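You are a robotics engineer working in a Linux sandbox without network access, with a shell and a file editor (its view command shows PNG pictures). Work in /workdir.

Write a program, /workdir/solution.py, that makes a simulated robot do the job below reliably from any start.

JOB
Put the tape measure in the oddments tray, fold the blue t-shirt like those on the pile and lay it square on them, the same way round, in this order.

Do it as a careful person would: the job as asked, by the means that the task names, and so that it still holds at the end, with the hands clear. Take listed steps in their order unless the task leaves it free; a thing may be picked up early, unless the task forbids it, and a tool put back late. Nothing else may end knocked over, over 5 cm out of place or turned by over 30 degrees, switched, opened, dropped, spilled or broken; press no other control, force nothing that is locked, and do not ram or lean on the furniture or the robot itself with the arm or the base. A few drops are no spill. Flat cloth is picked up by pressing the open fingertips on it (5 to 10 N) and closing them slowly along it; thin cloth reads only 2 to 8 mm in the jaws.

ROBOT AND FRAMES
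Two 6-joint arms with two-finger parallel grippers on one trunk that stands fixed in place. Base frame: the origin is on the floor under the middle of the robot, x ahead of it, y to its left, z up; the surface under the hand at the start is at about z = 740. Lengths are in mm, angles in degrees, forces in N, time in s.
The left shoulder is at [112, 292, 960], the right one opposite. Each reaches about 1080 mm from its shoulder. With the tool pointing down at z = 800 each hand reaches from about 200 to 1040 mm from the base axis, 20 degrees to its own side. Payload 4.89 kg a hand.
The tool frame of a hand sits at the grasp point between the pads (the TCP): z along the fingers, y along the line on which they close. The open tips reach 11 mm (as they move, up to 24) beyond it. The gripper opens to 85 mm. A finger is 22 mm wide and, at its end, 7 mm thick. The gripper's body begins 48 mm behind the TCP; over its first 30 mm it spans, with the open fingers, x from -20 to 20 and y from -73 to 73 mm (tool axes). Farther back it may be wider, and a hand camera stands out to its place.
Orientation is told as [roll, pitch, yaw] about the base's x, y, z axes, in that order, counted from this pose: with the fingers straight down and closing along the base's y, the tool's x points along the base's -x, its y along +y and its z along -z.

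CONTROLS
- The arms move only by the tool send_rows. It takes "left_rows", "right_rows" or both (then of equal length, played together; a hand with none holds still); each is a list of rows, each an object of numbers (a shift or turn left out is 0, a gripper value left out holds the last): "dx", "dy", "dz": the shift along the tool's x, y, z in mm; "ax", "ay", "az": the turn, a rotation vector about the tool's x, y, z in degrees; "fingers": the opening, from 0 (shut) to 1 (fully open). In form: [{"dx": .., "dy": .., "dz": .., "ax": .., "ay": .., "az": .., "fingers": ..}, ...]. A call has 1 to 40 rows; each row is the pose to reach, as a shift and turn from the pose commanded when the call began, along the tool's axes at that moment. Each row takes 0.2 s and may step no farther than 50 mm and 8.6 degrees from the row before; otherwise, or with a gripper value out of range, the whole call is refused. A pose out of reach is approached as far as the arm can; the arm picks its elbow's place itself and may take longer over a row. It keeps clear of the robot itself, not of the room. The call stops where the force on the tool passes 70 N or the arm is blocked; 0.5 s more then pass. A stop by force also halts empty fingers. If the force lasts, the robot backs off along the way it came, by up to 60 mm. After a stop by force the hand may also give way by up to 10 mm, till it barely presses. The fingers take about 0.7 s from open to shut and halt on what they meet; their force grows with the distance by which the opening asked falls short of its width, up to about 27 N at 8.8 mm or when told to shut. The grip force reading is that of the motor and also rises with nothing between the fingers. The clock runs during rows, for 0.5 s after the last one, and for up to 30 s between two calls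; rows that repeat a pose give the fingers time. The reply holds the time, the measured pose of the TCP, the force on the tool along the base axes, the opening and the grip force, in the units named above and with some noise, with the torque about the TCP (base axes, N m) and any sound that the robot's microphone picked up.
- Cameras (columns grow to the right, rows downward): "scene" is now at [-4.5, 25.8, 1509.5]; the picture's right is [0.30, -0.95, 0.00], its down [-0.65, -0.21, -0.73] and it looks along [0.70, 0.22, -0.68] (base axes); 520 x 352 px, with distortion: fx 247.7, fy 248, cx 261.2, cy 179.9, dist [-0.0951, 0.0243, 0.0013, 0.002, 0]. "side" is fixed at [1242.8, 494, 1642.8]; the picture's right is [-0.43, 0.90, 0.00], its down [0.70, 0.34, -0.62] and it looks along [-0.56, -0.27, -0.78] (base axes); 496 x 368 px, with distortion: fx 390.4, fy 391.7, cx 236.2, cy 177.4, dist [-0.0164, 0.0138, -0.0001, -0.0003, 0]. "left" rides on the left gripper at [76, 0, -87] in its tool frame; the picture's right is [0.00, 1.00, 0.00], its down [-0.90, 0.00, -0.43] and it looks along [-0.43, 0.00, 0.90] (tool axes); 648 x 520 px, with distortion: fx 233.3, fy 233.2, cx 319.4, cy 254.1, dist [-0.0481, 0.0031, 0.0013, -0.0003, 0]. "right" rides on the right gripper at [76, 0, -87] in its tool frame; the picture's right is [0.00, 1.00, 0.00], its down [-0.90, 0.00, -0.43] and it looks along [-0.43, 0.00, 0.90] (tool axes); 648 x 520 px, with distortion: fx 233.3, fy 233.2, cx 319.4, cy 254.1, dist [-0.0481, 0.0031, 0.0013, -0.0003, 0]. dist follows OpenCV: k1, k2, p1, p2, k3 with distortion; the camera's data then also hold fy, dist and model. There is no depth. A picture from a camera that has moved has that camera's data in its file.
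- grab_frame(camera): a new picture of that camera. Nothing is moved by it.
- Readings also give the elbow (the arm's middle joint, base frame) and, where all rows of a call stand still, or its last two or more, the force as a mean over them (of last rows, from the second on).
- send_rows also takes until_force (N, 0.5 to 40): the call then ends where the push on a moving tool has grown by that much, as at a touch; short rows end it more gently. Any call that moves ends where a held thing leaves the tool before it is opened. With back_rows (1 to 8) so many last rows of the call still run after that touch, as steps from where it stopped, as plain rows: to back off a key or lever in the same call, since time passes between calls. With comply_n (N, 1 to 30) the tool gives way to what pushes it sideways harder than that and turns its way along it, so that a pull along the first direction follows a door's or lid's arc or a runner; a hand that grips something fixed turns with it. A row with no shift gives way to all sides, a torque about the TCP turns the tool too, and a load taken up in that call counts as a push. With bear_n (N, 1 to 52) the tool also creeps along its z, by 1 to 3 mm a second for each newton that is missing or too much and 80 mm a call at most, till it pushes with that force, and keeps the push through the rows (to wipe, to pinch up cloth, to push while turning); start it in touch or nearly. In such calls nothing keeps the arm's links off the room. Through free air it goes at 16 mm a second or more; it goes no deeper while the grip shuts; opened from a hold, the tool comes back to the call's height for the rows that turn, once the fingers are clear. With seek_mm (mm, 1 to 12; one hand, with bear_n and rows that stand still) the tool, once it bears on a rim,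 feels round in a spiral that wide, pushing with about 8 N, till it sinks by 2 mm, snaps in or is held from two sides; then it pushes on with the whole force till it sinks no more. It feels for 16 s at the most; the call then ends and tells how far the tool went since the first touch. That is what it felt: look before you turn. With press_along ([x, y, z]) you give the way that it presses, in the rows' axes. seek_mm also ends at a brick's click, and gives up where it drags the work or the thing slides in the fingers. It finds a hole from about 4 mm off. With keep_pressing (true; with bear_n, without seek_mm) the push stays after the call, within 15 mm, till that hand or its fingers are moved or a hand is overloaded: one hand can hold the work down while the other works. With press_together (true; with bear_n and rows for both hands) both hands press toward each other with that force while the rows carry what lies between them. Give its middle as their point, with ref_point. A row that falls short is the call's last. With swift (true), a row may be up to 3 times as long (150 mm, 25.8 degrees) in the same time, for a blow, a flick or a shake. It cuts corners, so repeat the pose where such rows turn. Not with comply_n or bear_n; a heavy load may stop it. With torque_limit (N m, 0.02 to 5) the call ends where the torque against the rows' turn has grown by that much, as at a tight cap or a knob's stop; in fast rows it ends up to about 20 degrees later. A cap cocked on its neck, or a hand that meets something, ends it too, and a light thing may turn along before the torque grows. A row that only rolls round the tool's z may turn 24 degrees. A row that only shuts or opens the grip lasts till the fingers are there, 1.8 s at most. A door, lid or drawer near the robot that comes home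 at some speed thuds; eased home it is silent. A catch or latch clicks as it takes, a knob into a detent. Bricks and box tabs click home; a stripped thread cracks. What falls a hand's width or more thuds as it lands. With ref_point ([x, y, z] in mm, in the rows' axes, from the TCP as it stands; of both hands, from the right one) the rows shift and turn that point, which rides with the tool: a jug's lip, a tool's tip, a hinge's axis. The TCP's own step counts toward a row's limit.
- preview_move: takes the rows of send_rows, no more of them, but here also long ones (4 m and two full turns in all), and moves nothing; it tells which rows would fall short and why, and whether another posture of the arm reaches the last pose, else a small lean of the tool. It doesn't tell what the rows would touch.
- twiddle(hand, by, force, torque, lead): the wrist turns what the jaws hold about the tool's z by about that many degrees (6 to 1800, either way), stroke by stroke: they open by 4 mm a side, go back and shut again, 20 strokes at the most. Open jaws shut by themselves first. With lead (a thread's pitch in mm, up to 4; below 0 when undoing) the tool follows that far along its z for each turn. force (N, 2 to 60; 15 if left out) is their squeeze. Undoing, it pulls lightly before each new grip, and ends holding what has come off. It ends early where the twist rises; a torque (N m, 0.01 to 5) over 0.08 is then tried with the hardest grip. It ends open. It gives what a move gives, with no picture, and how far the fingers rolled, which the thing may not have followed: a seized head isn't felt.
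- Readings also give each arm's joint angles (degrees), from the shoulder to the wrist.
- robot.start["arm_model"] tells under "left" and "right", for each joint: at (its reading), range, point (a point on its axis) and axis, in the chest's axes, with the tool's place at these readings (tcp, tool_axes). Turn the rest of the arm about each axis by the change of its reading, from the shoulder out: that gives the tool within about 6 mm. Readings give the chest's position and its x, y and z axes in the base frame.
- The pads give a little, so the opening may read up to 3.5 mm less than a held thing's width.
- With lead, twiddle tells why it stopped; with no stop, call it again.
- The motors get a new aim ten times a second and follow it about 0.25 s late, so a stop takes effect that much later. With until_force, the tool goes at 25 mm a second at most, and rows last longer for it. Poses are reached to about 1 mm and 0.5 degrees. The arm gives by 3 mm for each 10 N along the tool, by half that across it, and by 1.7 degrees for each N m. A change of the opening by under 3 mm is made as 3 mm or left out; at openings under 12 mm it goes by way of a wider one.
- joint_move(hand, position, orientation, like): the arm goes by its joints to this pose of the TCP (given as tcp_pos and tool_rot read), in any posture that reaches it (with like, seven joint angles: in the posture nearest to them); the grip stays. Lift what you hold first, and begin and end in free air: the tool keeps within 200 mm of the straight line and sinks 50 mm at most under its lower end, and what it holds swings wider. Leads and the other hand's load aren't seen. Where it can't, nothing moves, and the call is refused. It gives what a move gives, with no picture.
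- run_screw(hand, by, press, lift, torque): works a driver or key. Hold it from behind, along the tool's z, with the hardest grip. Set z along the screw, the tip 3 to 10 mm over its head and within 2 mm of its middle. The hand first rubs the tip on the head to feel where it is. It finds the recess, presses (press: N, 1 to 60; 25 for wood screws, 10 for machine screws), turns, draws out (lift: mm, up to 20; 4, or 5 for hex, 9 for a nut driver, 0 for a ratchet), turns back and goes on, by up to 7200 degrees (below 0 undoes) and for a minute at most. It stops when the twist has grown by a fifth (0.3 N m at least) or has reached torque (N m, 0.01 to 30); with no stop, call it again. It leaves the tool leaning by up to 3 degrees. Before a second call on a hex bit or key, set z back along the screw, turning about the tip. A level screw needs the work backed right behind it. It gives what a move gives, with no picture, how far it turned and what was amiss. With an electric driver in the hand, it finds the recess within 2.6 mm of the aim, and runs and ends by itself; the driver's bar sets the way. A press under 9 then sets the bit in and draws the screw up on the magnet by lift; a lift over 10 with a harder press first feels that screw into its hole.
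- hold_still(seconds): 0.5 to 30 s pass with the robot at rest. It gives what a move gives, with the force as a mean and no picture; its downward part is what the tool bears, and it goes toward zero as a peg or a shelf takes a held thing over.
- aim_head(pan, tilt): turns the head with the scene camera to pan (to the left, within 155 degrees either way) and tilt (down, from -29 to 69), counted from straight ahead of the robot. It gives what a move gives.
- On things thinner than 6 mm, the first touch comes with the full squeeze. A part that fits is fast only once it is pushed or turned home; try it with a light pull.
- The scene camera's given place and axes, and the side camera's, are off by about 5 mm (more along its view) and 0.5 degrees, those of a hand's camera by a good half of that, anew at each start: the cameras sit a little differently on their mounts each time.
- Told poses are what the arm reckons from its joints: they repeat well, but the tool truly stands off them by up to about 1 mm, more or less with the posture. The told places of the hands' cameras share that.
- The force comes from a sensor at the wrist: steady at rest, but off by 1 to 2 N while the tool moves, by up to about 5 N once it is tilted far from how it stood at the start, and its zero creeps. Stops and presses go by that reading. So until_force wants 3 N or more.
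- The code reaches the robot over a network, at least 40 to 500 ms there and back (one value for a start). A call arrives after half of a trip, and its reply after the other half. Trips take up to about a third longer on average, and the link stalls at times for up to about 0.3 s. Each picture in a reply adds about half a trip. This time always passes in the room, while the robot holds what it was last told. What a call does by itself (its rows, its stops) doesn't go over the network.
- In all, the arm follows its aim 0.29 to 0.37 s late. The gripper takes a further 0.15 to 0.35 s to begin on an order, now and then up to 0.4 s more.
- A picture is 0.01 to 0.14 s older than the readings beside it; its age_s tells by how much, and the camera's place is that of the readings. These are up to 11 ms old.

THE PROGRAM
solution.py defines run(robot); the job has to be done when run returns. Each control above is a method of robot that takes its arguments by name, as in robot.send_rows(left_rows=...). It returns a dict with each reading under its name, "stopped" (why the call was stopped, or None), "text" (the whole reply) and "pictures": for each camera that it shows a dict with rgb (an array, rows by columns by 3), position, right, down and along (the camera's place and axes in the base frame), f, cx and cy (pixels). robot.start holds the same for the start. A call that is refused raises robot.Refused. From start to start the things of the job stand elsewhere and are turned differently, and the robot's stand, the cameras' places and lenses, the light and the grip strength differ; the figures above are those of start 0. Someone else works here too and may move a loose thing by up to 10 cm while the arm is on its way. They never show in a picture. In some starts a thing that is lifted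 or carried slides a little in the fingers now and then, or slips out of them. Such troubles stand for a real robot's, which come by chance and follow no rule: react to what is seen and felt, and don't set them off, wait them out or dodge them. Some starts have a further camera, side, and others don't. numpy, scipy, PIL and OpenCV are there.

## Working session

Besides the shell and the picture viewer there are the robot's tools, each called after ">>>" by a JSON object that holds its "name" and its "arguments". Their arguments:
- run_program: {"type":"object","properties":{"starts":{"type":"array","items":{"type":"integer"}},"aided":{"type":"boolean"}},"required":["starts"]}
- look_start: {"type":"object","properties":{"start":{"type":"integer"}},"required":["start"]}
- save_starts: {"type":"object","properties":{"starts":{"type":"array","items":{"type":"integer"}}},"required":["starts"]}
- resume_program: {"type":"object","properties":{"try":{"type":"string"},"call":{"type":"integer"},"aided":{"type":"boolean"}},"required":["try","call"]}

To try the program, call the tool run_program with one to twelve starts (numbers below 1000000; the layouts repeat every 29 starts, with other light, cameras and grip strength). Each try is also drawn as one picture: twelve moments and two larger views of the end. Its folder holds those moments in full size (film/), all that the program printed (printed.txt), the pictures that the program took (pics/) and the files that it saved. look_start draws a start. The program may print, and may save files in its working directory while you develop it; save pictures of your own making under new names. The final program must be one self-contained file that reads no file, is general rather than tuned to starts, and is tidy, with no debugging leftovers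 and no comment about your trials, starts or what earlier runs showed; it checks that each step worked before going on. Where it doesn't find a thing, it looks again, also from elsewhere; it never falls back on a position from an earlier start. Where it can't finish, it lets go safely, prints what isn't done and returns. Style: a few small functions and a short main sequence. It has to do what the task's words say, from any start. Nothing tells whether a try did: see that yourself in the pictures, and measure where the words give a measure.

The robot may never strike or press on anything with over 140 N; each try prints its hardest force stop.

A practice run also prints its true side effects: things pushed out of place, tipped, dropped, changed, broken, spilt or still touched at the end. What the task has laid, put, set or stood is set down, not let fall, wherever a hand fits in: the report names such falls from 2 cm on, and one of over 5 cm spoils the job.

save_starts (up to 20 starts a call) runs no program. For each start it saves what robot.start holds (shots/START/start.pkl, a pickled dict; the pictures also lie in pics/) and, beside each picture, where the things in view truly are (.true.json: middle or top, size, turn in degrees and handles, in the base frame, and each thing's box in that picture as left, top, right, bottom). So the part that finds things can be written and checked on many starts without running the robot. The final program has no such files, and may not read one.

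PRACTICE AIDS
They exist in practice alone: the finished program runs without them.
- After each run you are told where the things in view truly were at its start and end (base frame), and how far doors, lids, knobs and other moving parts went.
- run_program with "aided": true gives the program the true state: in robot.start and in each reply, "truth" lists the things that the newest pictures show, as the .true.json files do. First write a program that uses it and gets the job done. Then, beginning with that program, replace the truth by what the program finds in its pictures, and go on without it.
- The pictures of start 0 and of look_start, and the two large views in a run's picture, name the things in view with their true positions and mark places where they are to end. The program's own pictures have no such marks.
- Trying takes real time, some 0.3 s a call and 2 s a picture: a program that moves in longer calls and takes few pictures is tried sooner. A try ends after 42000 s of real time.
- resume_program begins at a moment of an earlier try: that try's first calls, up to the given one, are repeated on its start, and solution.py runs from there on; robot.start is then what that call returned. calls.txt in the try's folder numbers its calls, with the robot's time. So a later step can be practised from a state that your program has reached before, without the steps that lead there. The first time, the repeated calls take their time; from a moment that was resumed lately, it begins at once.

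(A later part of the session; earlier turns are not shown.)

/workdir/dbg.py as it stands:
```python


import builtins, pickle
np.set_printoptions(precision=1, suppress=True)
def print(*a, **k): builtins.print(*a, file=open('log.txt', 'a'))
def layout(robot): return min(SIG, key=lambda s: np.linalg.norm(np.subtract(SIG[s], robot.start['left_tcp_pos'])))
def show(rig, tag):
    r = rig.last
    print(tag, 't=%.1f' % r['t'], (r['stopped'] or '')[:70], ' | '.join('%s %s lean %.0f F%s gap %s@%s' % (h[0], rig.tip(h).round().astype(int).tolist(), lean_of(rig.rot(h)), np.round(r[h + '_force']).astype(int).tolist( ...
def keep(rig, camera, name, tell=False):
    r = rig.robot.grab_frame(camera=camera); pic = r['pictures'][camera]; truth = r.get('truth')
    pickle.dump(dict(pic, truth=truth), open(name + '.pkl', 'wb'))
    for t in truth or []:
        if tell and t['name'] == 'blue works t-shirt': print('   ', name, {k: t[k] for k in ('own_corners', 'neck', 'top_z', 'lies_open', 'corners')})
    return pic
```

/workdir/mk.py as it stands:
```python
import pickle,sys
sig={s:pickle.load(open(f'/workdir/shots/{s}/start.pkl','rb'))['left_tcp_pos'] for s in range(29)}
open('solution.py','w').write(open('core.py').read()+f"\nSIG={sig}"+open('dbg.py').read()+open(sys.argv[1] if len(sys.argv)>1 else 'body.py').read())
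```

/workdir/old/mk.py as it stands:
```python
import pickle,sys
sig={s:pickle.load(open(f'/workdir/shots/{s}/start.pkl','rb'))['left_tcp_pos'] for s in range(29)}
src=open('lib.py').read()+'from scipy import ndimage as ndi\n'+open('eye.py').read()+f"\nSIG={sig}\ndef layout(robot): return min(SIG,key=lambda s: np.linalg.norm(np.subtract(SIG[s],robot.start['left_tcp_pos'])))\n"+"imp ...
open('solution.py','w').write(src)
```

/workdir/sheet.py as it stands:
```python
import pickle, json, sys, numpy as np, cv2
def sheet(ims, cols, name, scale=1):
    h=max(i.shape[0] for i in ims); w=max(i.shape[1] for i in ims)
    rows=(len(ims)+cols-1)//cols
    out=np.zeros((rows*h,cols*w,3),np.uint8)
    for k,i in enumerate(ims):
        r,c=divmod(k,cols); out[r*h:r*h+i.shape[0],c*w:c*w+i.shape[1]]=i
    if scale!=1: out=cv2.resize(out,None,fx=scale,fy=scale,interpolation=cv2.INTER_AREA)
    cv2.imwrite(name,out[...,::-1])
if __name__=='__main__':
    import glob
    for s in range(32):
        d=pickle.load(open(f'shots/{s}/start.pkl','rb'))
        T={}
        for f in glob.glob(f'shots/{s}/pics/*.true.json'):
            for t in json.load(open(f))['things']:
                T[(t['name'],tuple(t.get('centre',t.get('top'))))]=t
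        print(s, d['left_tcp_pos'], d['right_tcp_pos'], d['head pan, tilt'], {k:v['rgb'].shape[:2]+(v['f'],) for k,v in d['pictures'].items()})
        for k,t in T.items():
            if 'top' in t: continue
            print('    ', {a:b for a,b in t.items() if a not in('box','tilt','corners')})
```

```bash
cd /workdir; ls; wc -l core.py body.py dbg.py mk.py; cat core.py
```

```text
arms.py
body.py
core.py
dbg.py
eye.py
fake.py
lay.py
lib.py
m
mk.py
old
pics
pics.py
piles.pkl
runs
sheet.py
short.py
shots
solution.py
start0
tab.py
tmp1.py
v
  259 core.py
  179 body.py
   15 dbg.py
    3 mk.py
  456 total
import cv2
import numpy as np
from scipy import ndimage as ndi
from scipy.spatial.transform import Rotation, Slerp

HANDS = ('left', 'right')
SIDE = {'left': 1, 'right': -1}
ARM_BASE = {'left': np.array([60., 420., 960.]), 'right': np.array([60., -420., 960.])}
DOWN = np.diag([-1., 1., -1.])
UP = np.array([0., 0., 1.])
TIP = 24.                   # from the TCP to the shut fingertips
TABLE = 740.
PILE_TOP = 779.


class Trouble(Exception):
    """A step has not worked."""


# ---------------------------------------------------------------- geometry

def unit(v):
    return v / np.linalg.norm(v, axis=-1, keepdims=True)


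def heading(degrees):
    return np.array([np.cos(np.radians(degrees)), np.sin(np.radians(degrees)), 0.])


def angle_of(v):
    return np.degrees(np.arctan2(v[1], v[0]))


def point(x, y, height=0.):
    return np.array([x, y, TABLE + height])


def tipped(toward, degrees):
    """Rotation that leans downward fingers toward a heading."""
    return Rotation.from_rotvec(np.multiply.outer(np.radians(degrees), heading(toward - 90))).as_matrix()


def tool(yaw=0., lean=0., toward=None):
    upright = Rotation.from_euler('z', yaw, degrees=True).as_matrix() @ DOWN
    return tipped(yaw if toward is None else toward, lean) @ upright


def bearing(hand, tip):
    return angle_of(tip - ARM_BASE[hand])


def spare_reach(hand, tip, along):
    """By how much the arm is short of straight with its fingers pointing `along` (one direction a row)."""
    wrist = tip - (TIP + 242) * along - ARM_BASE[hand]
    swing = np.arctan2(wrist[:, 1], wrist[:, 0]) + SIDE[hand] * np.arcsin(134 / np.hypot(*wrist.T[:2]).clip(134))
    out = np.stack([np.cos(swing), np.sin(swing), 0 * swing], 1)
    knuckle = wrist - 100 * unit(np.cross(along, np.cross(UP, out)))
    return 816 - np.hypot((knuckle * out).sum(1), knuckle[:, 2])


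def in_reach(hand, tip, rot, toward=None, spare=10.):
    """The attitude `rot`, leaned outward just enough for the arm to get there."""
    toward = bearing(hand, tip) if toward is None else toward
    rots = tipped(toward, np.arange(0, 90, .5)) @ rot
    return rots[np.argmax(np.minimum(spare_reach(hand, tip, rots[:, :, 2]), spare))]


def lean_of(rot):
    return np.degrees(np.arccos(min(1., -rot[2, 2])))


# ---------------------------------------------------------------- the robot

class Rig:
    """The robot and its latest readings. A pose is a pair: fingertip point, rotation matrix."""

    def __init__(self, robot):
        self.robot, self.last = robot, robot.start

    def rot(self, hand):
        return Rotation.from_euler('xyz', self.last[hand + '_tool_rot'], degrees=True).as_matrix() @ DOWN

    def tip(self, hand):
        return np.array(self.last[hand + '_tcp_pos']) + TIP * self.rot(hand)[:, 2]

    def gap(self, hand):
        return self.last[hand + '_finger_gap']

    def squeeze(self, hand):
        return self.last[hand + '_grasp_force']

    def look(self, camera):
        return self.robot.grab_frame(camera=camera)['pictures'][camera]

    def jaws(self, hands, openings, **options):
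        rows = [{'fingers': float(opening)} for opening in openings]
        self.last = self.robot.send_rows(**{hand + '_rows': rows for hand in hands}, **options)

    def path(self, ways, speed):
        """Poses 0.2 s apart; the hands pass their n-th way points together."""
        tips = {h: np.array([self.tip(h)] + [tip for tip, _ in way]) for h, way in ways.items()}
        rots = {h: Rotation.from_matrix([self.rot(h)] + [rot for _, rot in way]) for h, way in ways.items()}
        knots = np.arange(len(next(iter(tips.values()))))
        fine = np.linspace(0, knots[-1], 12 * knots[-1] + 1)
        cost = 1e-6
        for h in ways:
            tips[h] = np.stack([np.interp(fine, knots, axis) for axis in tips[h].T], 1)
            rots[h] = Rotation.from_matrix([in_reach(h, tip, rot, spare=min(10., 40 * t - 10)) for t, tip, rot
                                            in zip(fine, tips[h], Slerp(knots, rots[h])(fine).as_matrix())])
            turns = np.degrees((rots[h][:-1].inv() * rots[h][1:]).magnitude())
            steps = np.linalg.norm(np.diff(tips[h], axis=0), axis=1)
            cost = np.maximum(cost, np.maximum(steps / speed, turns / 8.))
        clock = np.r_[0, np.cumsum(cost)]
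        pace = np.ones(int(np.ceil(clock[-1])))
        if len(pace) > 1:
            pace = np.r_[1 / 3, 2 / 3, pace[2:], 2 / 3, 1 / 3]
        times = np.minimum(np.cumsum(pace) / pace.sum() * clock[-1], clock[-1])
        return {h: list(zip(np.stack([np.interp(times, clock, axis) for axis in tips[h].T], 1),
                            Slerp(clock, rots[h])(times).as_matrix())) for h in ways}

    def move(self, ways, speed=45., fingers=None, rest=0, **options):
        """Leads each hand of `ways` through its poses. Tells whether it got there without a stop."""
        paths = {h: path + path[-1:] * rest for h, path in self.path(ways, speed).items()}
        origin = {h: (self.tip(h), self.rot(h)) for h in paths}
        for first in range(0, len(next(iter(paths.values()))), 40):
            rows = {}
            for h, path in paths.items():
                rows[h + '_rows'] = [row(origin[h], pose, fingers) for pose in path[first:first + 40]]
                origin[h] = path[first:first + 40][-1]
            self.last = self.robot.send_rows(**rows, **options)
            if self.last['stopped']:
                return False
        return True


def row(origin, pose, fingers):
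    (tip0, rot0), (tip, rot) = origin, pose
    shift = rot0.T @ (tip - TIP * rot[:, 2] - tip0 + TIP * rot0[:, 2])
    turn = Rotation.from_matrix(rot0.T @ rot).as_rotvec(degrees=True)
    values = dict(zip(('dx', 'dy', 'dz', 'ax', 'ay', 'az'), map(float, [*shift, *turn])))
    return values if fingers is None else dict(values, fingers=float(fingers))


# ---------------------------------------------------------------- pictures

CELL = 2.
XS, YS = np.meshgrid(np.arange(480, 1300, CELL), np.arange(-480, 960, CELL), indexing='ij')


def project(picture, points):
    offset = points - picture['position']
    depth = offset @ picture['along']
    x, y = (offset @ picture[axis] / np.maximum(depth, 1e-3) for axis in ('right', 'down'))
    k1, k2, p1, p2, k3 = picture['dist']
    r = x * x + y * y
    radial = 1 + r * (k1 + r * (k2 + r * k3))
    u = picture['f'] * (x * radial + 2 * p1 * x * y + p2 * (r + 2 * x * x)) + picture['cx']
    v = picture['fy'] * (y * radial + p1 * (r + 2 * y * y) + 2 * p2 * x * y) + picture['cy']
    return [np.where((depth < 1) | (r > 5), -1e4, c).astype(np.float32) for c in (u, v)]


def chart(picture, z):
    """The picture laid onto the level plane z; black where that is out of view."""
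    u, v = project(picture, np.stack([XS, YS, np.full_like(XS, z)], -1))
    return cv2.remap(cv2.GaussianBlur(picture['rgb'].astype(np.float32), (0, 0), .6), u, v, cv2.INTER_LINEAR)


def disc(mm):
    return cv2.getStructuringElement(cv2.MORPH_ELLIPSE, (int(mm / CELL) | 1,) * 2)


def opened(mask, mm):
    return cv2.morphologyEx(mask.astype(np.uint8), cv2.MORPH_OPEN, disc(mm)) > 0


def closed(mask, mm):
    return cv2.morphologyEx(mask.astype(np.uint8), cv2.MORPH_CLOSE, disc(mm)) > 0


def spots(mask):
    return np.stack([XS[mask], YS[mask]], 1)


def blobs(mask, least):
    """The connected parts of more than `least` square mm, largest first."""
    labels, count = ndi.label(mask)
    areas = ndi.sum(mask, labels, range(1, count + 1)) * CELL ** 2
    return [labels == i + 1 for i in np.argsort(-areas) if areas[i] > least]


def blueness(image):
    return (image[..., 2] - image[..., 0]) / (image[..., 2] + image[..., 0] + 8)


def cloth(image):
    return opened(ndi.binary_fill_holes((blueness(image) > .1) & (image[..., 2] > 1.08 * image[..., 1])), 8)


def table_top(image):
    """The table's outline and its colour."""
    tone = blueness(image)
    warm = (image[..., 0] > image[..., 1]) & (tone < -.06) & (image[..., 0] > 50)
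    wood = np.median(tone[warm & (XS > 650) & (abs(YS - 300) < 450)])
    top = np.zeros(tone.shape, np.uint8)
    for part in blobs(opened(warm & (tone < wood * .7), 14), 1e4)[:1]:
        cv2.fillConvexPoly(top, cv2.convexHull(cv2.findNonZero(part.astype(np.uint8))), 1)
    return top > 0, wood


def find_edge(picture):
    """x of the table's near edge."""
    top, _ = table_top(chart(picture, TABLE))
    return np.median(XS[top[:, abs(YS[0] - 300) < 200].argmax(0), 0]) + 2


def find_tape(picture, z):
    """The foot of the tape measure, if it stands at the height z."""
    image = chart(picture, z + 11)
    yellow = (blueness(image) < -.42) & (image[..., 1] > .55 * image[..., 0]) & (image[..., 0] > 50)
    for part in blobs(opened(ndi.binary_fill_holes(yellow), 30), 1500):
        if part.sum() * CELL ** 2 < 6000:
            return np.r_[spots(part).mean(0), z]
    return None


def find_tray(picture):
    """Middle and turn of the tray."""
    image = chart(picture, TABLE + 12)
    top, wood = table_top(image)
    tone = blueness(image)
    grey = top & (XS < 1100) & (tone > wood * .62) & (tone < .08) & ~ndi.binary_dilation(cloth(image), disc(20))
    for part in blobs(opened(ndi.binary_fill_holes(closed(grey, 10)), 50), 7000):
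        _, size, _ = cv2.minAreaRect(spots(part).astype(np.float32))
        if 85 < min(size) and max(size) < 150 and np.median(image[part]) > .3 * np.median(image[top]):
            turn = cv2.minAreaRect(spots(ndi.binary_dilation(part, disc(24)) & grey).astype(np.float32))[2]
            return np.r_[spots(part).mean(0), TABLE], (turn + 45) % 90 - 45
    return None


def find_pile(picture):
    """Middle of the pile's top, and the heading of its collars."""
    parts = blobs(cloth(chart(picture, 760.)) & (XS > 560), 4e4)
    middle, _, turn = cv2.minAreaRect(spots(min(parts, key=lambda part: YS[part].mean())).astype(np.float32))
    turn = (turn + 45) % 90 - 45
    return np.r_[middle, PILE_TOP] + 7 * heading(turn), turn


def find_hem_corners(picture):
    """For each hand a hem corner of the loose shirt, and the heading of the side seam from it."""
    parts = blobs(cloth(chart(picture, TABLE + 2)) & (XS > 560), 4e4)
    shirt = spots(max(parts, key=lambda part: YS[part].mean()))
    hull = cv2.convexHull(shirt.astype(np.float32))[:, 0]
    apart = np.linalg.norm(hull[:, None] - hull[None], axis=2)
    ends = sorted(hull[list(np.unravel_index(apart.argmax(), apart.shape))], key=lambda end: -end[1])
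    corners = {}
    for hand, end in zip(HANDS, ends):
        inward = shirt[np.linalg.norm(shirt - end, axis=1) < 55].mean(0) - end
        corners[hand] = np.r_[end - 5 * unit(inward), TABLE], angle_of(inward) + 45 * SIDE[hand]
    return corners
```

```bash
cd /workdir; cat body.py; cat dbg.py; cat mk.py; cat tab.py; cat pics.py
```

```text
STARTS=[0,1,2,4,5,7,9,11,14,18,10,23]
#       close  again  lay1  F-lay  place   G opening, force
VARS=[ ('slow','open','even','even','table',.42,6),('fast','open','drag','drag','table',.7,9),('ramp','open','even','drag','table',.55,6),('slow','lift','drag','even','pile',.42,9),
       ('fast','lift','even','drag','table',.42,10),('ramp','lift','drag','even','table',.7,6),('ramp','open','drag','drag','table',.9,9),('fast','wide','even','even','pile',.7,6),
       ('ramp','wide','drag','even','table',.3,9),('slow','wide','even','drag','table',.55,10),('fast','open','drag','even','table',.55,6),('ramp','tiny','even','drag','pile',.55,9)]
SURVEY = {'left': [(point(680, 420, 390), tool(0, 18))], 'right': [(point(680, -120, 390), tool(0, 18))]}


def touching(rot):
    """How far the middle of the fingertips is over a surface that their edge touches."""
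    return 11 * np.hypot(*rot[:2, 2]) * UP


def on_pile(pile, spot, margin=0.):
    offset = spot - pile[0]
    return abs(offset @ heading(pile[1])) < 186 + margin and abs(offset @ heading(pile[1] + 90)) < 140 + margin


def spot_tape(picture, pile):
    tape = find_tape(picture, PILE_TOP)
    return tape if tape is not None and on_pile(pile, tape) else find_tape(picture, TABLE)


def take_tape(rig, hand, tape, pile):
    rot = in_reach(hand, tape + 60 * UP, tool(bearing(hand, tape)))
    if not rig.move({hand: [(tape + 130 * UP, rot)]}, fingers=1):
        return None
    seen = spot_tape(keep(rig, hand, 'tape_' + hand), pile); print('tape', tape, seen)
    if seen is None or np.linalg.norm(seen - tape) > 25:
        return None
    if not rig.move({hand: [(seen + 55 * UP, rot), (seen + 30 * UP, rot)]}):
        return None
    if not rig.move({hand: [(seen + 2 * UP + touching(rot), rot)]}, speed=8, until_force=5):
        show(rig, 'bump'); return None
    rig.jaws([hand], [0]); show(rig, 'grip')
    return rig.tip(hand) - seen if 45 < rig.gap(hand) < 62 else None


def set_down(rig, hand, tip, rot):
    if not rig.move({hand: [(np.r_[tip[:2], max(tip[2] + 40, 825)], rot), (tip + 34 * UP, rot)]}):
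        return False
    rig.move({hand: [(tip - 6 * UP, rot)]}, speed=8, until_force=4); show(rig, 'set')
    if rig.gap(hand) < 45 or rig.tip(hand)[2] > tip[2] + 10:
        return False
    rig.jaws([hand], [.78])
    return True


def carry_tape(rig, tape, tray, pile):
    far = lean_of(in_reach('left', tape + 60 * UP, tool(bearing('left', tape)))) > 26
    hand = 'right' if far else 'left'
    if not far:
        rig.move({'right': [(point(640, -330, 360), tool(0, 10))]})
    hold = take_tape(rig, hand, tape, pile)
    if hold is None:
        return hand
    rot = rig.rot(hand); lifted = np.r_[rig.tip(hand)[:2], 825]
    if far:
        if rig.move({hand: [(lifted, rot)]}):
            set_down(rig, hand, pile[0] - 110 * heading(pile[1]) + 70 * heading(pile[1] + 90) + hold, rot)
        return hand
    for _ in range(3):
        turn = tool(tray[1] + 45 - bearing(hand, tape)) @ DOWN
        if not rig.move({hand: [(lifted, rig.rot(hand)), (tray[0] + [60, -90, 130], turn @ rot)]}):
            show(rig, 'lost'); break
        seen = find_tray(keep(rig, hand, 'tray')); print('tray', tray, seen)
        tray = seen or tray
        turn = tool(tray[1] + 45 - bearing(hand, tape)) @ DOWN
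        if set_down(rig, hand, tray[0] + 4 * UP + turn @ hold, turn @ rot) or rig.gap(hand) < 45:
            break
        lifted = np.r_[rig.tip(hand)[:2], 825]
    return hand


def stow_tape(rig):
    for n in range(7):
        rig.move(SURVEY, fingers=1)
        left, right = keep(rig, 'left', 's%d_left' % n), keep(rig, 'right', 's%d_right' % n)
        pile = find_pile(right); seen = find_tray(left); tray = seen or tray
        tape = spot_tape(left, pile)
        if tape is None or tape[1] < 150:
            tape = spot_tape(right, pile)
        print('survey', 'tape', tape, 'tray', seen, 'pile', pile)
        if tape is None:
            continue
        if np.linalg.norm(tape - tray[0]) < 32:
            return left, pile, tray
        hand = carry_tape(rig, tape, tray, pile)
        rig.move({hand: [(rig.tip(hand) + 110 * UP, rig.rot(hand))]})
    raise Trouble('tape')


def pinch(rig, poses, close, again, opening=.42, force=6):
    rig.move({h: [(tip + 100 * UP, rot), (tip + 25 * UP, rot), (tip + 5 * UP + touching(rot), rot)] for h, (tip, rot) in poses.items()}, fingers=opening)
    show(rig, 'down'); steps = int((opening - .16) / .06) + 1
    if close == 'slow': rig.jaws(poses, [opening, (opening + .16) / 2, .16, 0], bear_n=force)
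    elif close == 'fast': rig.jaws(poses, [opening, opening, opening, 0], bear_n=force)
    else:
        rows = [dict(fingers=float(f), dx=.3 * (i % 2 + 1)) for i, f in enumerate([opening] * 3 + list(np.linspace(opening, .16, steps)[1:]) + [0] * 4)]
        rig.last = rig.robot.send_rows(**{h + '_rows': rows for h in poses}, bear_n=force)
    show(rig, 'pinch')
    for _ in range(2):
        weak = [h for h in poses if rig.squeeze(h) < 15]
        if not weak: break
        if again == 'lift': rig.move({h: [(rig.tip(h) + 3 * UP, rig.rot(h))] for h in weak}); show(rig, 'eased')
        rig.jaws(weak, {'open': [.15, 0], 'lift': [.15, 0], 'wide': [.26, 0], 'tiny': [.02, 0]}[again]); show(rig, 'again')


def let_go(rig, opening=.4):
    rig.jaws(HANDS, [opening])
    return {h: [(rig.tip(h) - 25 * rig.rot(h)[:, 2] + 45 * UP, rig.rot(h))] for h in HANDS}


def run(robot):
    rig = Rig(robot); close, again, lay1, lay2, place, g_open, g_force = var = VARS[STARTS.index(layout(robot))]; print('variant', var)
    left, pile, tray = stow_tape(rig); pc, py = pile; PU, PL = heading(py), heading(py + 90)
    edge = find_edge(left); side = pc + 143 * PL + np.linspace(-186, 160, 30)[:, None] * PU; pile_left = side[side[:, 0] < edge + 380, 1].max()
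    poses = {}
    for h, (corner, yaw) in find_hem_corners(left).items():
        tip = corner - 27 * SIDE[h] * heading(yaw + 90) + 14 * heading(yaw)
        poses[h] = tip, in_reach(h, tip + 25 * UP, tool(yaw), yaw)
    pinch(rig, poses, close, again)
    cy = max(pile_left + 235, side[np.argmin(abs(side[:, 0] - edge - 350)), 1] + 255); print('edge', edge, 'cy', cy)
    yaws = {'left': 0, 'right': 0}
    def across(way, span, y):
        return {h: [(point(x, y + SIDE[h] * span / 2, z), tool(yaws[h], lean, 0)) for x, z, lean in way] for h in HANDS}
    x0 = edge + (15 if lay1 == 'even' else -8)
    ways = across([(800, 340, 25), (720, 620, 42), (x0 + 20, 690, 45), (x0, 690, 45)], 450, cy)
    rig.move({h: [(poses[h][0] + 60 * UP, poses[h][1])] + ways[h] for h in HANDS}, rest=3); show(rig, 'hang'); keep(rig, 'side', 'a', 1)
    way = [(x0, 650, 45)] if lay1 == 'even' else [(x0, 662, 45), (edge + 110, 585, 45)]
    rig.move(across(way + [(edge + 378, 280, 45)], 450, cy), speed=40); show(rig, 'turn'); keep(rig, 'side', 'b', 1); keep(rig, 'scene', 'b_scene')
    rig.move(across([(edge + 230, 125, 25), (edge + 98, 16, 20)], 450, cy), speed=42); show(rig, 'hem')
    up = let_go(rig)
    rig.move({h: up[h] + [(point(edge + 220, cy + SIDE[h] * 150, 300), tool(0, 22))] for h in HANDS})
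    views = {h: keep(rig, h, 'c_' + h) for h in HANDS}; keep(rig, 'side', 'c', 1)
    shirt = spots(cloth(chart(views['left'], TABLE + 10)) & (XS > edge - 20) & (XS < edge + 480) & (YS > cy - 230))
    band = lambda y: shirt[abs(shirt[:, 1] - y) < 12, 0]
    far = {h: band(cy + SIDE[h] * 195).max() for h in HANDS}
    rim = shirt[abs(shirt[:, 0] - far['left'] + 35) < 15, 1].max(); print('fold', far, 'left rim', rim - cy, 'collar', band(cy + 65).min(), band(cy - 65).min())
    poses = {}
    for h in HANDS:
        tip = point(far[h] - 16, cy + SIDE[h] * 210, 2); yaws[h] = 0 if h == 'left' else 25
        poses[h] = tip, in_reach(h, tip + 25 * UP, tool(yaws[h]), yaws[h])
        if lean_of(poses[h][1]) > 25:
            yaws[h] = -138; poses[h] = tip, in_reach(h, tip + 25 * UP, tool(-138), 38)
    pinch(rig, poses, close, again)
    line = pile_left + 72 if place == 'table' else pc[1] + 85; c2 = line - 143; xf = edge + 30 if place == 'table' else pc[0] - 160; span = 412
    top = across([(edge + 300, 200, 30), (edge + 300, 420, 45)], span, cy)
    reach = 60 + np.sqrt(1050 ** 2 - (420 - c2 - span / 2) ** 2); x1 = min(xf + (345 if lay2 == 'even' else 400), reach); print('x1', x1, xf, c2)
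    way = across([(x1, 430, 45)], span, c2)
    rig.move({h: [(poses[h][0] + [-10, 0, 60], poses[h][1])] + top[h] + way[h] for h in HANDS}, rest=2); show(rig, 'fhang'); keep(rig, 'side', 'd', 1); keep(rig, 'scene', 'd_scene')
    way = across([(x1, 385, 45), (xf + 200, 225 if lay2 == 'even' else 205, 30), (xf + 60, 85, 22), (xf, 18, 20)], span, c2)
    for h in HANDS:
        if on_pile(pile, way[h][-1][0], 25): way[h][-1][0][2] += 39
    rig.move(way, speed=40); show(rig, 'flipped')
    up = let_go(rig)
    rig.move({h: up[h] + [(point(xf + 110, c2 + y, 320), tool(0, 22))] for h, y in zip(HANDS, (250, -60))})
    views = {h: keep(rig, h, 'e_' + h) for h in HANDS}; keep(rig, 'side', 'e', 1)
    z = 2 if place == 'table' else 42; near = xf - 16
    if place == 'table':
        shirt = spots(cloth(chart(views['left'], TABLE + 8)) & (XS > edge - 20) & (XS < edge + 560)); near = band(line).min(); print('near', near, 'far', band(line).max(), 'rim', shirt[abs(shirt[:, 0] - near - 60) < 12, 1].max() - c2)
    F, G = point(max(near + 20, edge + 14), line, z), point(near + 262, line, z)
    RF, RG = tool(-10, 18), in_reach('right', G + 25 * UP, tool(25, 10), 25)
    rig.move({'left': [(point(F[0], F[1] + 110, 200), RF)], 'right': [(point(G[0] - 30, G[1] - 90, 200), RG)]})
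    pinch(rig, {'left': (F, RF), 'right': (G, RG)}, close, again, g_open, g_force); keep(rig, 'right', 'f_right')
    span = G[0] - F[0] + 3; u = -186 + F[0] - near + 2
    def along(way):
        return {'left': [(pc + u * PU + l * PL + z * UP, tool(py - 10, 25 + lean / 2.4, py - 55)) for l, z, lean in way],
                'right': [(pc + (u + span) * PU + l * PL + z * UP, tool(py + 25, lean, py + 63)) for l, z, lean in way]}
    way = along([(70, 300, 32), (49, 510, 37)])
    rig.move({'left': [(F + [0, -10, 70], RF)] + way['left'], 'right': [(G + [0, -10, 70], RG)] + way['right']}, rest=3); show(rig, 'line')
    keep(rig, 'side', 'g', 1); keep(rig, 'scene', 'g_scene')
    rig.move(along([(49, 468, 37), (-140, 280, 37)]), speed=35); show(rig, 'half'); keep(rig, 'side', 'h', 1); keep(rig, 'scene', 'h_scene')
    rig.move(along([(0, 145, 26), (130, 22, 12)]), speed=35); show(rig, 'landed')
    up = let_go(rig, .35)
    rig.move({'left': up['left'] + [(point(pc[0] - 150, pc[1] + 330, 320), tool(-20, 18))], 'right': up['right'] + [(point(pc[0] - 70, pc[1], 350), tool(0, 22))]}); show(rig, 'end')
    keep(rig, 'side', 'm', 1); keep(rig, 'left', 'm_left'); keep(rig, 'right', 'm_right')


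import builtins, pickle
np.set_printoptions(precision=1, suppress=True)
def print(*a, **k): builtins.print(*a, file=open('log.txt', 'a'))
def layout(robot): return min(SIG, key=lambda s: np.linalg.norm(np.subtract(SIG[s], robot.start['left_tcp_pos'])))
def show(rig, tag):
    r = rig.last
    print(tag, 't=%.1f' % r['t'], (r['stopped'] or '')[:70], ' | '.join('%s %s lean %.0f F%s gap %s@%s' % (h[0], rig.tip(h).round().astype(int).tolist(), lean_of(rig.rot(h)), np.round(r[h + '_force']).astype(int).tolist(), r[h + '_finger_gap'], r[h + '_grasp_force']) for h in HANDS))
def keep(rig, camera, name, tell=False):
    r = rig.robot.grab_frame(camera=camera); pic = r['pictures'][camera]; truth = r.get('truth')
    pickle.dump(dict(pic, truth=truth), open(name + '.pkl', 'wb'))
    for t in truth or []:
        if tell and t['name'] == 'blue works t-shirt': print('   ', name, {k: t[k] for k in ('own_corners', 'neck', 'top_z', 'lies_open', 'corners')})
    return pic
import pickle,sys
sig={s:pickle.load(open(f'/workdir/shots/{s}/start.pkl','rb'))['left_tcp_pos'] for s in range(29)}
open('solution.py','w').write(open('core.py').read()+f"\nSIG={sig}"+open('dbg.py').read()+open(sys.argv[1] if len(sys.argv)>1 else 'body.py').read())
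import sys,re,pickle,numpy as np
run=sys.argv[1]; tags=sys.argv[2].split(',')
for s in sys.argv[3:]:
    out=[]
    for l in open(f'runs/{run}_start{s}/log.txt'):
        w=l.split()
        if w[0] not in tags: continue
        if '{' in l and 'own_corners' in l:
            d=eval(l[l.index('{'):]); f=lambda p:'%d,%d,%d'%tuple(p); out.append(w[0]+' hem '+' '.join(map(f,d['own_corners'][:2]))+' slv '+' '.join(map(f,d['own_corners'][2:]))+' neck '+f(d['neck'])+' top %d'%d['top_z'])
        elif 'gap' in l and 'g' in sys.argv[0]+tags[0]: out.append(w[0]+' '+' '.join(re.findall(r'gap (\S+)',l))+(' STOP' if 'stopped' in l else ''))
        else: out.append(re.sub(r'np.float64|lean |\.0\b|(?<=\.\d)\d+','',l.strip()).replace(', ',','))
    print(s,('; ' if tags[0]=='g' else '\n   ').join(out))
import pickle,numpy as np,os,sys,cv2
from lib import *
from sheet import sheet
run=sys.argv[1]; names=sys.argv[2].split(','); cols=int(sys.argv[3]); scale=float(sys.argv[4]); ims=[]
for s in sys.argv[5:]:
    for n in names:
        top=n.startswith('^'); f=f'runs/{run}_start{s}/{n.lstrip("^")}.pkl'
        if not os.path.exists(f): im=np.zeros((10,10,3),np.uint8)
        else:
            p=pickle.load(open(f,'rb')); kw=dict(x=(550,1150),y=(-350,750),mm=1.8)
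            if n.startswith('^^'): kw=dict(x=(580,1180),y=(-400,200),mm=1.25)
            im=grid(topview(p,775 if n.startswith('^^') else 748,**kw),**kw) if top else p['rgb'].copy()
            cv2.putText(im,f'{s} {n}',(40,20),0,.6,(255,255,0),2)
        ims.append(im)
sheet(ims,cols,'v/t.png',scale)
```

```bash
cd /workdir; python3 tab.py 007 c,fold,d,e,near,h,m,variant 0 1 2 4 5 7 9 11 14 18 10 23
```

```text
0 variant ('slow','open','even','even','table',0.4,6)
   c hem 687,492,750 691,13,742 slv 729,33,741 718,523,745 neck 582,259,725 top 794
   fold {'left': (932),'right': (940)} left rim 237.2 collar 696 690
   d hem 908,144,893 927,-312,950 slv 992,-295,845 955,163,875 neck 945,-23,781 top 1171
   e hem 759,114,741 757,-284,776 slv 886,-334,754 815,151,741 neck 926,-31,781 top 815
   near 614 far 966 rim 221.7
   h hem 758,-323,772 720,-128,786 slv 959,-159,780 993,-250,861 neck 1043,-208,909 top 1077
   m hem 729,-325,744 720,-128,785 slv 959,-159,780 993,-182,803 neck 1023,-149,793 top 842
1 variant ('fast','open','drag','drag','table',0.7,9)
   c hem 687,479,742 682,-2,742 slv 761,9,741 776,471,741 neck 577,240,720 top 778
   fold {'left': (946),'right': (942)} left rim 241.6 collar 688 680
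   d hem 951,117,917 958,-304,931 slv 1062,-330,868 1024,167,889 neck 1007,-66,781 top 1178
   e hem 771,98,742 766,-311,786 slv 849,-343,741 844,154,741 neck 1000,-77,782 top 812
   near 610 far 976 rim 225.5
   h hem 754,-277,887 729,-135,782 slv 900,-155,780 947,-263,895 neck 1016,-271,899 top 1083
   m hem 748,-216,811 727,-136,781 slv 900,-155,780 945,-177,789 neck 1008,-171,781 top 836
2 variant ('ramp','open','even','drag','table',0.5,6)
   c hem 685,532,742 681,83,750 slv 695,65,741 747,561,742 neck 578,319,706 top 775
   fold {'left': (942),'right': (942)} left rim 239.2 collar 692 684
   d hem 972,212,929 972,-235,935 slv 1040,-252,866 1013,218,882 neck 1016,14,781 top 1182
   e hem 812,221,742 804,-239,763 slv 883,-255,741 848,222,741 neck 1008,12,783 top 816
   near 614 far 1006 rim 233.5
   h hem 644,-222,836 681,-51,761 slv 924,-23,780 942,-166,872 neck 961,-241,872 top 1081
   m hem 627,-187,742 681,-51,756 slv 924,-23,780 943,-121,793 neck 968,-130,826 top 830
4 variant ('slow','lift','drag','even','pile',0.4,9)
   c hem 686,526,742 696,48,742 slv 766,61,741 786,531,741 neck 595,283,742 top 786
   fold {'left': (964),'right': (966)} left rim 242 collar 694 688
   d hem 998,69,902 996,-392,897 slv 1041,-412,854 1046,90,894 neck 1023,-127,781 top 1186
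   e hem 913,48,752 964,-304,685 slv 990,-326,585 960,62,741 neck 1022,-133,781 top 823
   h hem 714,-207,793 796,-31,804 slv 943,-133,780 946,-188,867 neck 1002,-229,856 top 1073
   m hem 673,-214,757 795,-31,798 slv 943,-133,780 954,-152,803 neck 1009,-170,792 top 841
5 variant ('fast','lift','even','drag','table',0.4,10)
   c hem 690,475,742 685,13,751 slv 701,12,741 730,501,741 neck 578,235,708 top 779
   fold {'left': (942),'right': (928)} left rim 240 collar 696 690
   d hem 979,146,934 948,-297,946 slv 1041,-318,842 1036,153,874 neck 1007,-63,763 top 1184
   e hem 813,120,742 794,-291,779 slv 938,-336,741 905,126,741 neck 1000,-99,742 top 812
   near 622 far 1016 rim 214
   h hem 672,-303,879 645,-101,784 slv 817,-186,788 876,-228,874 neck 906,-225,804 top 1074
   m hem 673,-208,822 640,-99,780 slv 817,-185,788 876,-188,811 neck 897,-214,783 top 846
7 variant ('ramp','lift','drag','even','table',0.7,6)
   c hem 680,440,742 691,-37,746 slv 734,-43,741 797,445,746 neck 596,221,742 top 776
   fold {'left': (978),'right': (968)} left rim 245.3 collar 694 688
   d hem 923,81,889 917,-366,922 slv 959,-354,869 979,114,908 neck 920,-107,781 top 1180
   e hem 832,54,743 785,-346,755 slv 868,-368,741 827,104,750 neck 917,-108,781 top 810
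   near 610 far 958 rim 212.1
   h hem 910,-337,1022 785,-146,800 slv 891,-214,781 911,-297,910 neck 991,-291,895 top 1086
   m hem 896,-98,790 777,-135,781 slv 892,-213,780 910,-197,801 neck 959,-228,794 top 846
9 variant ('ramp','open','drag','drag','table',0.9,9)
   c hem 726,441,742 745,-34,745 slv 782,-8,741 881,433,741 neck 643,223,742 top 787
   fold {'left': (1018),'right': (1008)} left rim 239.5 collar 742 736
   d hem 991,123,896 995,-316,907 slv 1065,-345,851 1048,132,856 neck 1018,-90,781 top 1161
   e hem 835,81,741 882,-304,792 slv 950,-353,741 909,143,741 neck 1015,-92,781 top 817
   near 666 far 1038 rim 211.5
   h hem 932,-327,990 915,-156,782 slv 976,-184,786 996,-283,907 neck 1023,-284,878 top 1084
   m hem 962,-127,793 909,-150,781 slv 976,-181,786 1011,-191,794 neck 1040,-226,799 top 846
11 variant ('fast','wide','even','even','pile',0.7,6)
   c hem 675,501,742 692,23,753 slv 719,22,741 785,514,741 neck 593,282,740 top 773
   fold {'left': (966),'right': (958)} left rim 246.1 collar 696 690
   d hem 980,12,887 958,-443,923 slv 1063,-430,881 1022,34,890 neck 970,-184,783 top 1180
   e hem 913,3,782 899,-350,685 slv 946,-382,598 945,22,741 neck 960,-189,780 top 829
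   h hem 661,-288,814 704,-103,806 slv 904,-188,789 920,-188,884 neck 1022,-199,869 top 1070
   m hem 677,-262,778 696,-95,799 slv 902,-185,787 919,-173,791 neck 1031,-169,791 top 851
14 variant ('ramp','wide','drag','even','table',0.3,9)
   c hem 686,592,742 697,139,742 slv 791,129,745 766,592,741 neck 578,370,702 top 780
   fold {'left': (946),'right': (940)} left rim 246.0 collar 692 686
   d hem 918,288,926 907,-174,944 slv 922,-204,882 975,296,876 neck 953,52,781 top 1184
   e hem 780,279,742 757,-176,785 slv 855,-208,746 870,288,741 neck 943,40,781 top 827
   near 612 far 976 rim 230.0
   h hem 709,-98,816 688,39,758 slv 856,-88,789 945,-139,896 neck 968,-125,825 top 1073
   m hem 689,-89,794 689,41,754 slv 856,-85,789 953,-83,796 neck 977,-121,785 top 847
18 variant ('slow','wide','even','drag','table',0.5,10)
   c hem 691,476,742 701,23,757 slv 661,15,757 718,501,742 neck 637,251,742 top 775
   fold {'left': (960),'right': (946)} left rim 242.5 collar 694 690
   d hem 970,121,908 989,-302,937 slv 1009,-304,844 1034,185,864 neck 1015,-46,760 top 1171
   e hem 776,83,742 780,-288,792 slv 921,-302,782 858,172,741 neck 1003,-66,777 top 818
   near 614 far 996 rim 236.5
   h hem 655,-239,828 638,-124,758 slv 911,-185,780 900,-263,871 neck 928,-253,893 top 1075
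   m hem 641,-217,793 635,-122,750 slv 911,-185,780 908,-221,784 neck 926,-219,789 top 847
10 variant ('fast','open','drag','even','table',0.5,6)
   c hem 726,443,742 737,-29,742 slv 804,-11,741 876,435,741 neck 632,223,730 top 791
   fold {'left': (1008),'right': (998)} left rim 236.8 collar 738 734
   d hem 973,110,901 963,-341,924 slv 1036,-345,863 1013,116,900 neck 1023,-82,783 top 1179
   e hem 864,99,741 869,-319,752 slv 930,-345,741 902,116,741 neck 1013,-85,782 top 817
   near 658 far 1010 rim 217.4
   h hem 754,-275,872 799,-114,797 slv 948,-158,787 974,-288,879 neck 1046,-305,869 top 1081
   m hem 761,-228,805 787,-109,791 slv 949,-158,783 982,-215,785 neck 1050,-234,784 top 824
23 variant ('ramp','tiny','even','drag','pile',0.5,9)
   c hem 675,496,741 687,45,749 slv 716,50,741 724,523,741 neck 579,270,704 top 780
   fold {'left': (928),'right': (942)} left rim 246 collar 686 680
   d hem 1006,34,916 954,-405,948 slv 1025,-425,893 1042,45,882 neck 1025,-197,769 top 1183
   e hem 839,30,780 771,-356,690 slv 800,-387,579 939,41,751 neck 995,-241,743 top 821
   h hem 613,-225,833 595,-77,746 slv 801,-127,788 918,-194,930 neck 967,-231,824 top 1074
   m hem 610,-191,809 591,-80,745 slv 801,-127,789 923,-93,780 neck 962,-205,789 top 852
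```

```bash
cd /workdir; python3 pics.py 007 g_scene,h_scene,g,h 4 1.0 7 9 10 18
```

```text
(no output)
```

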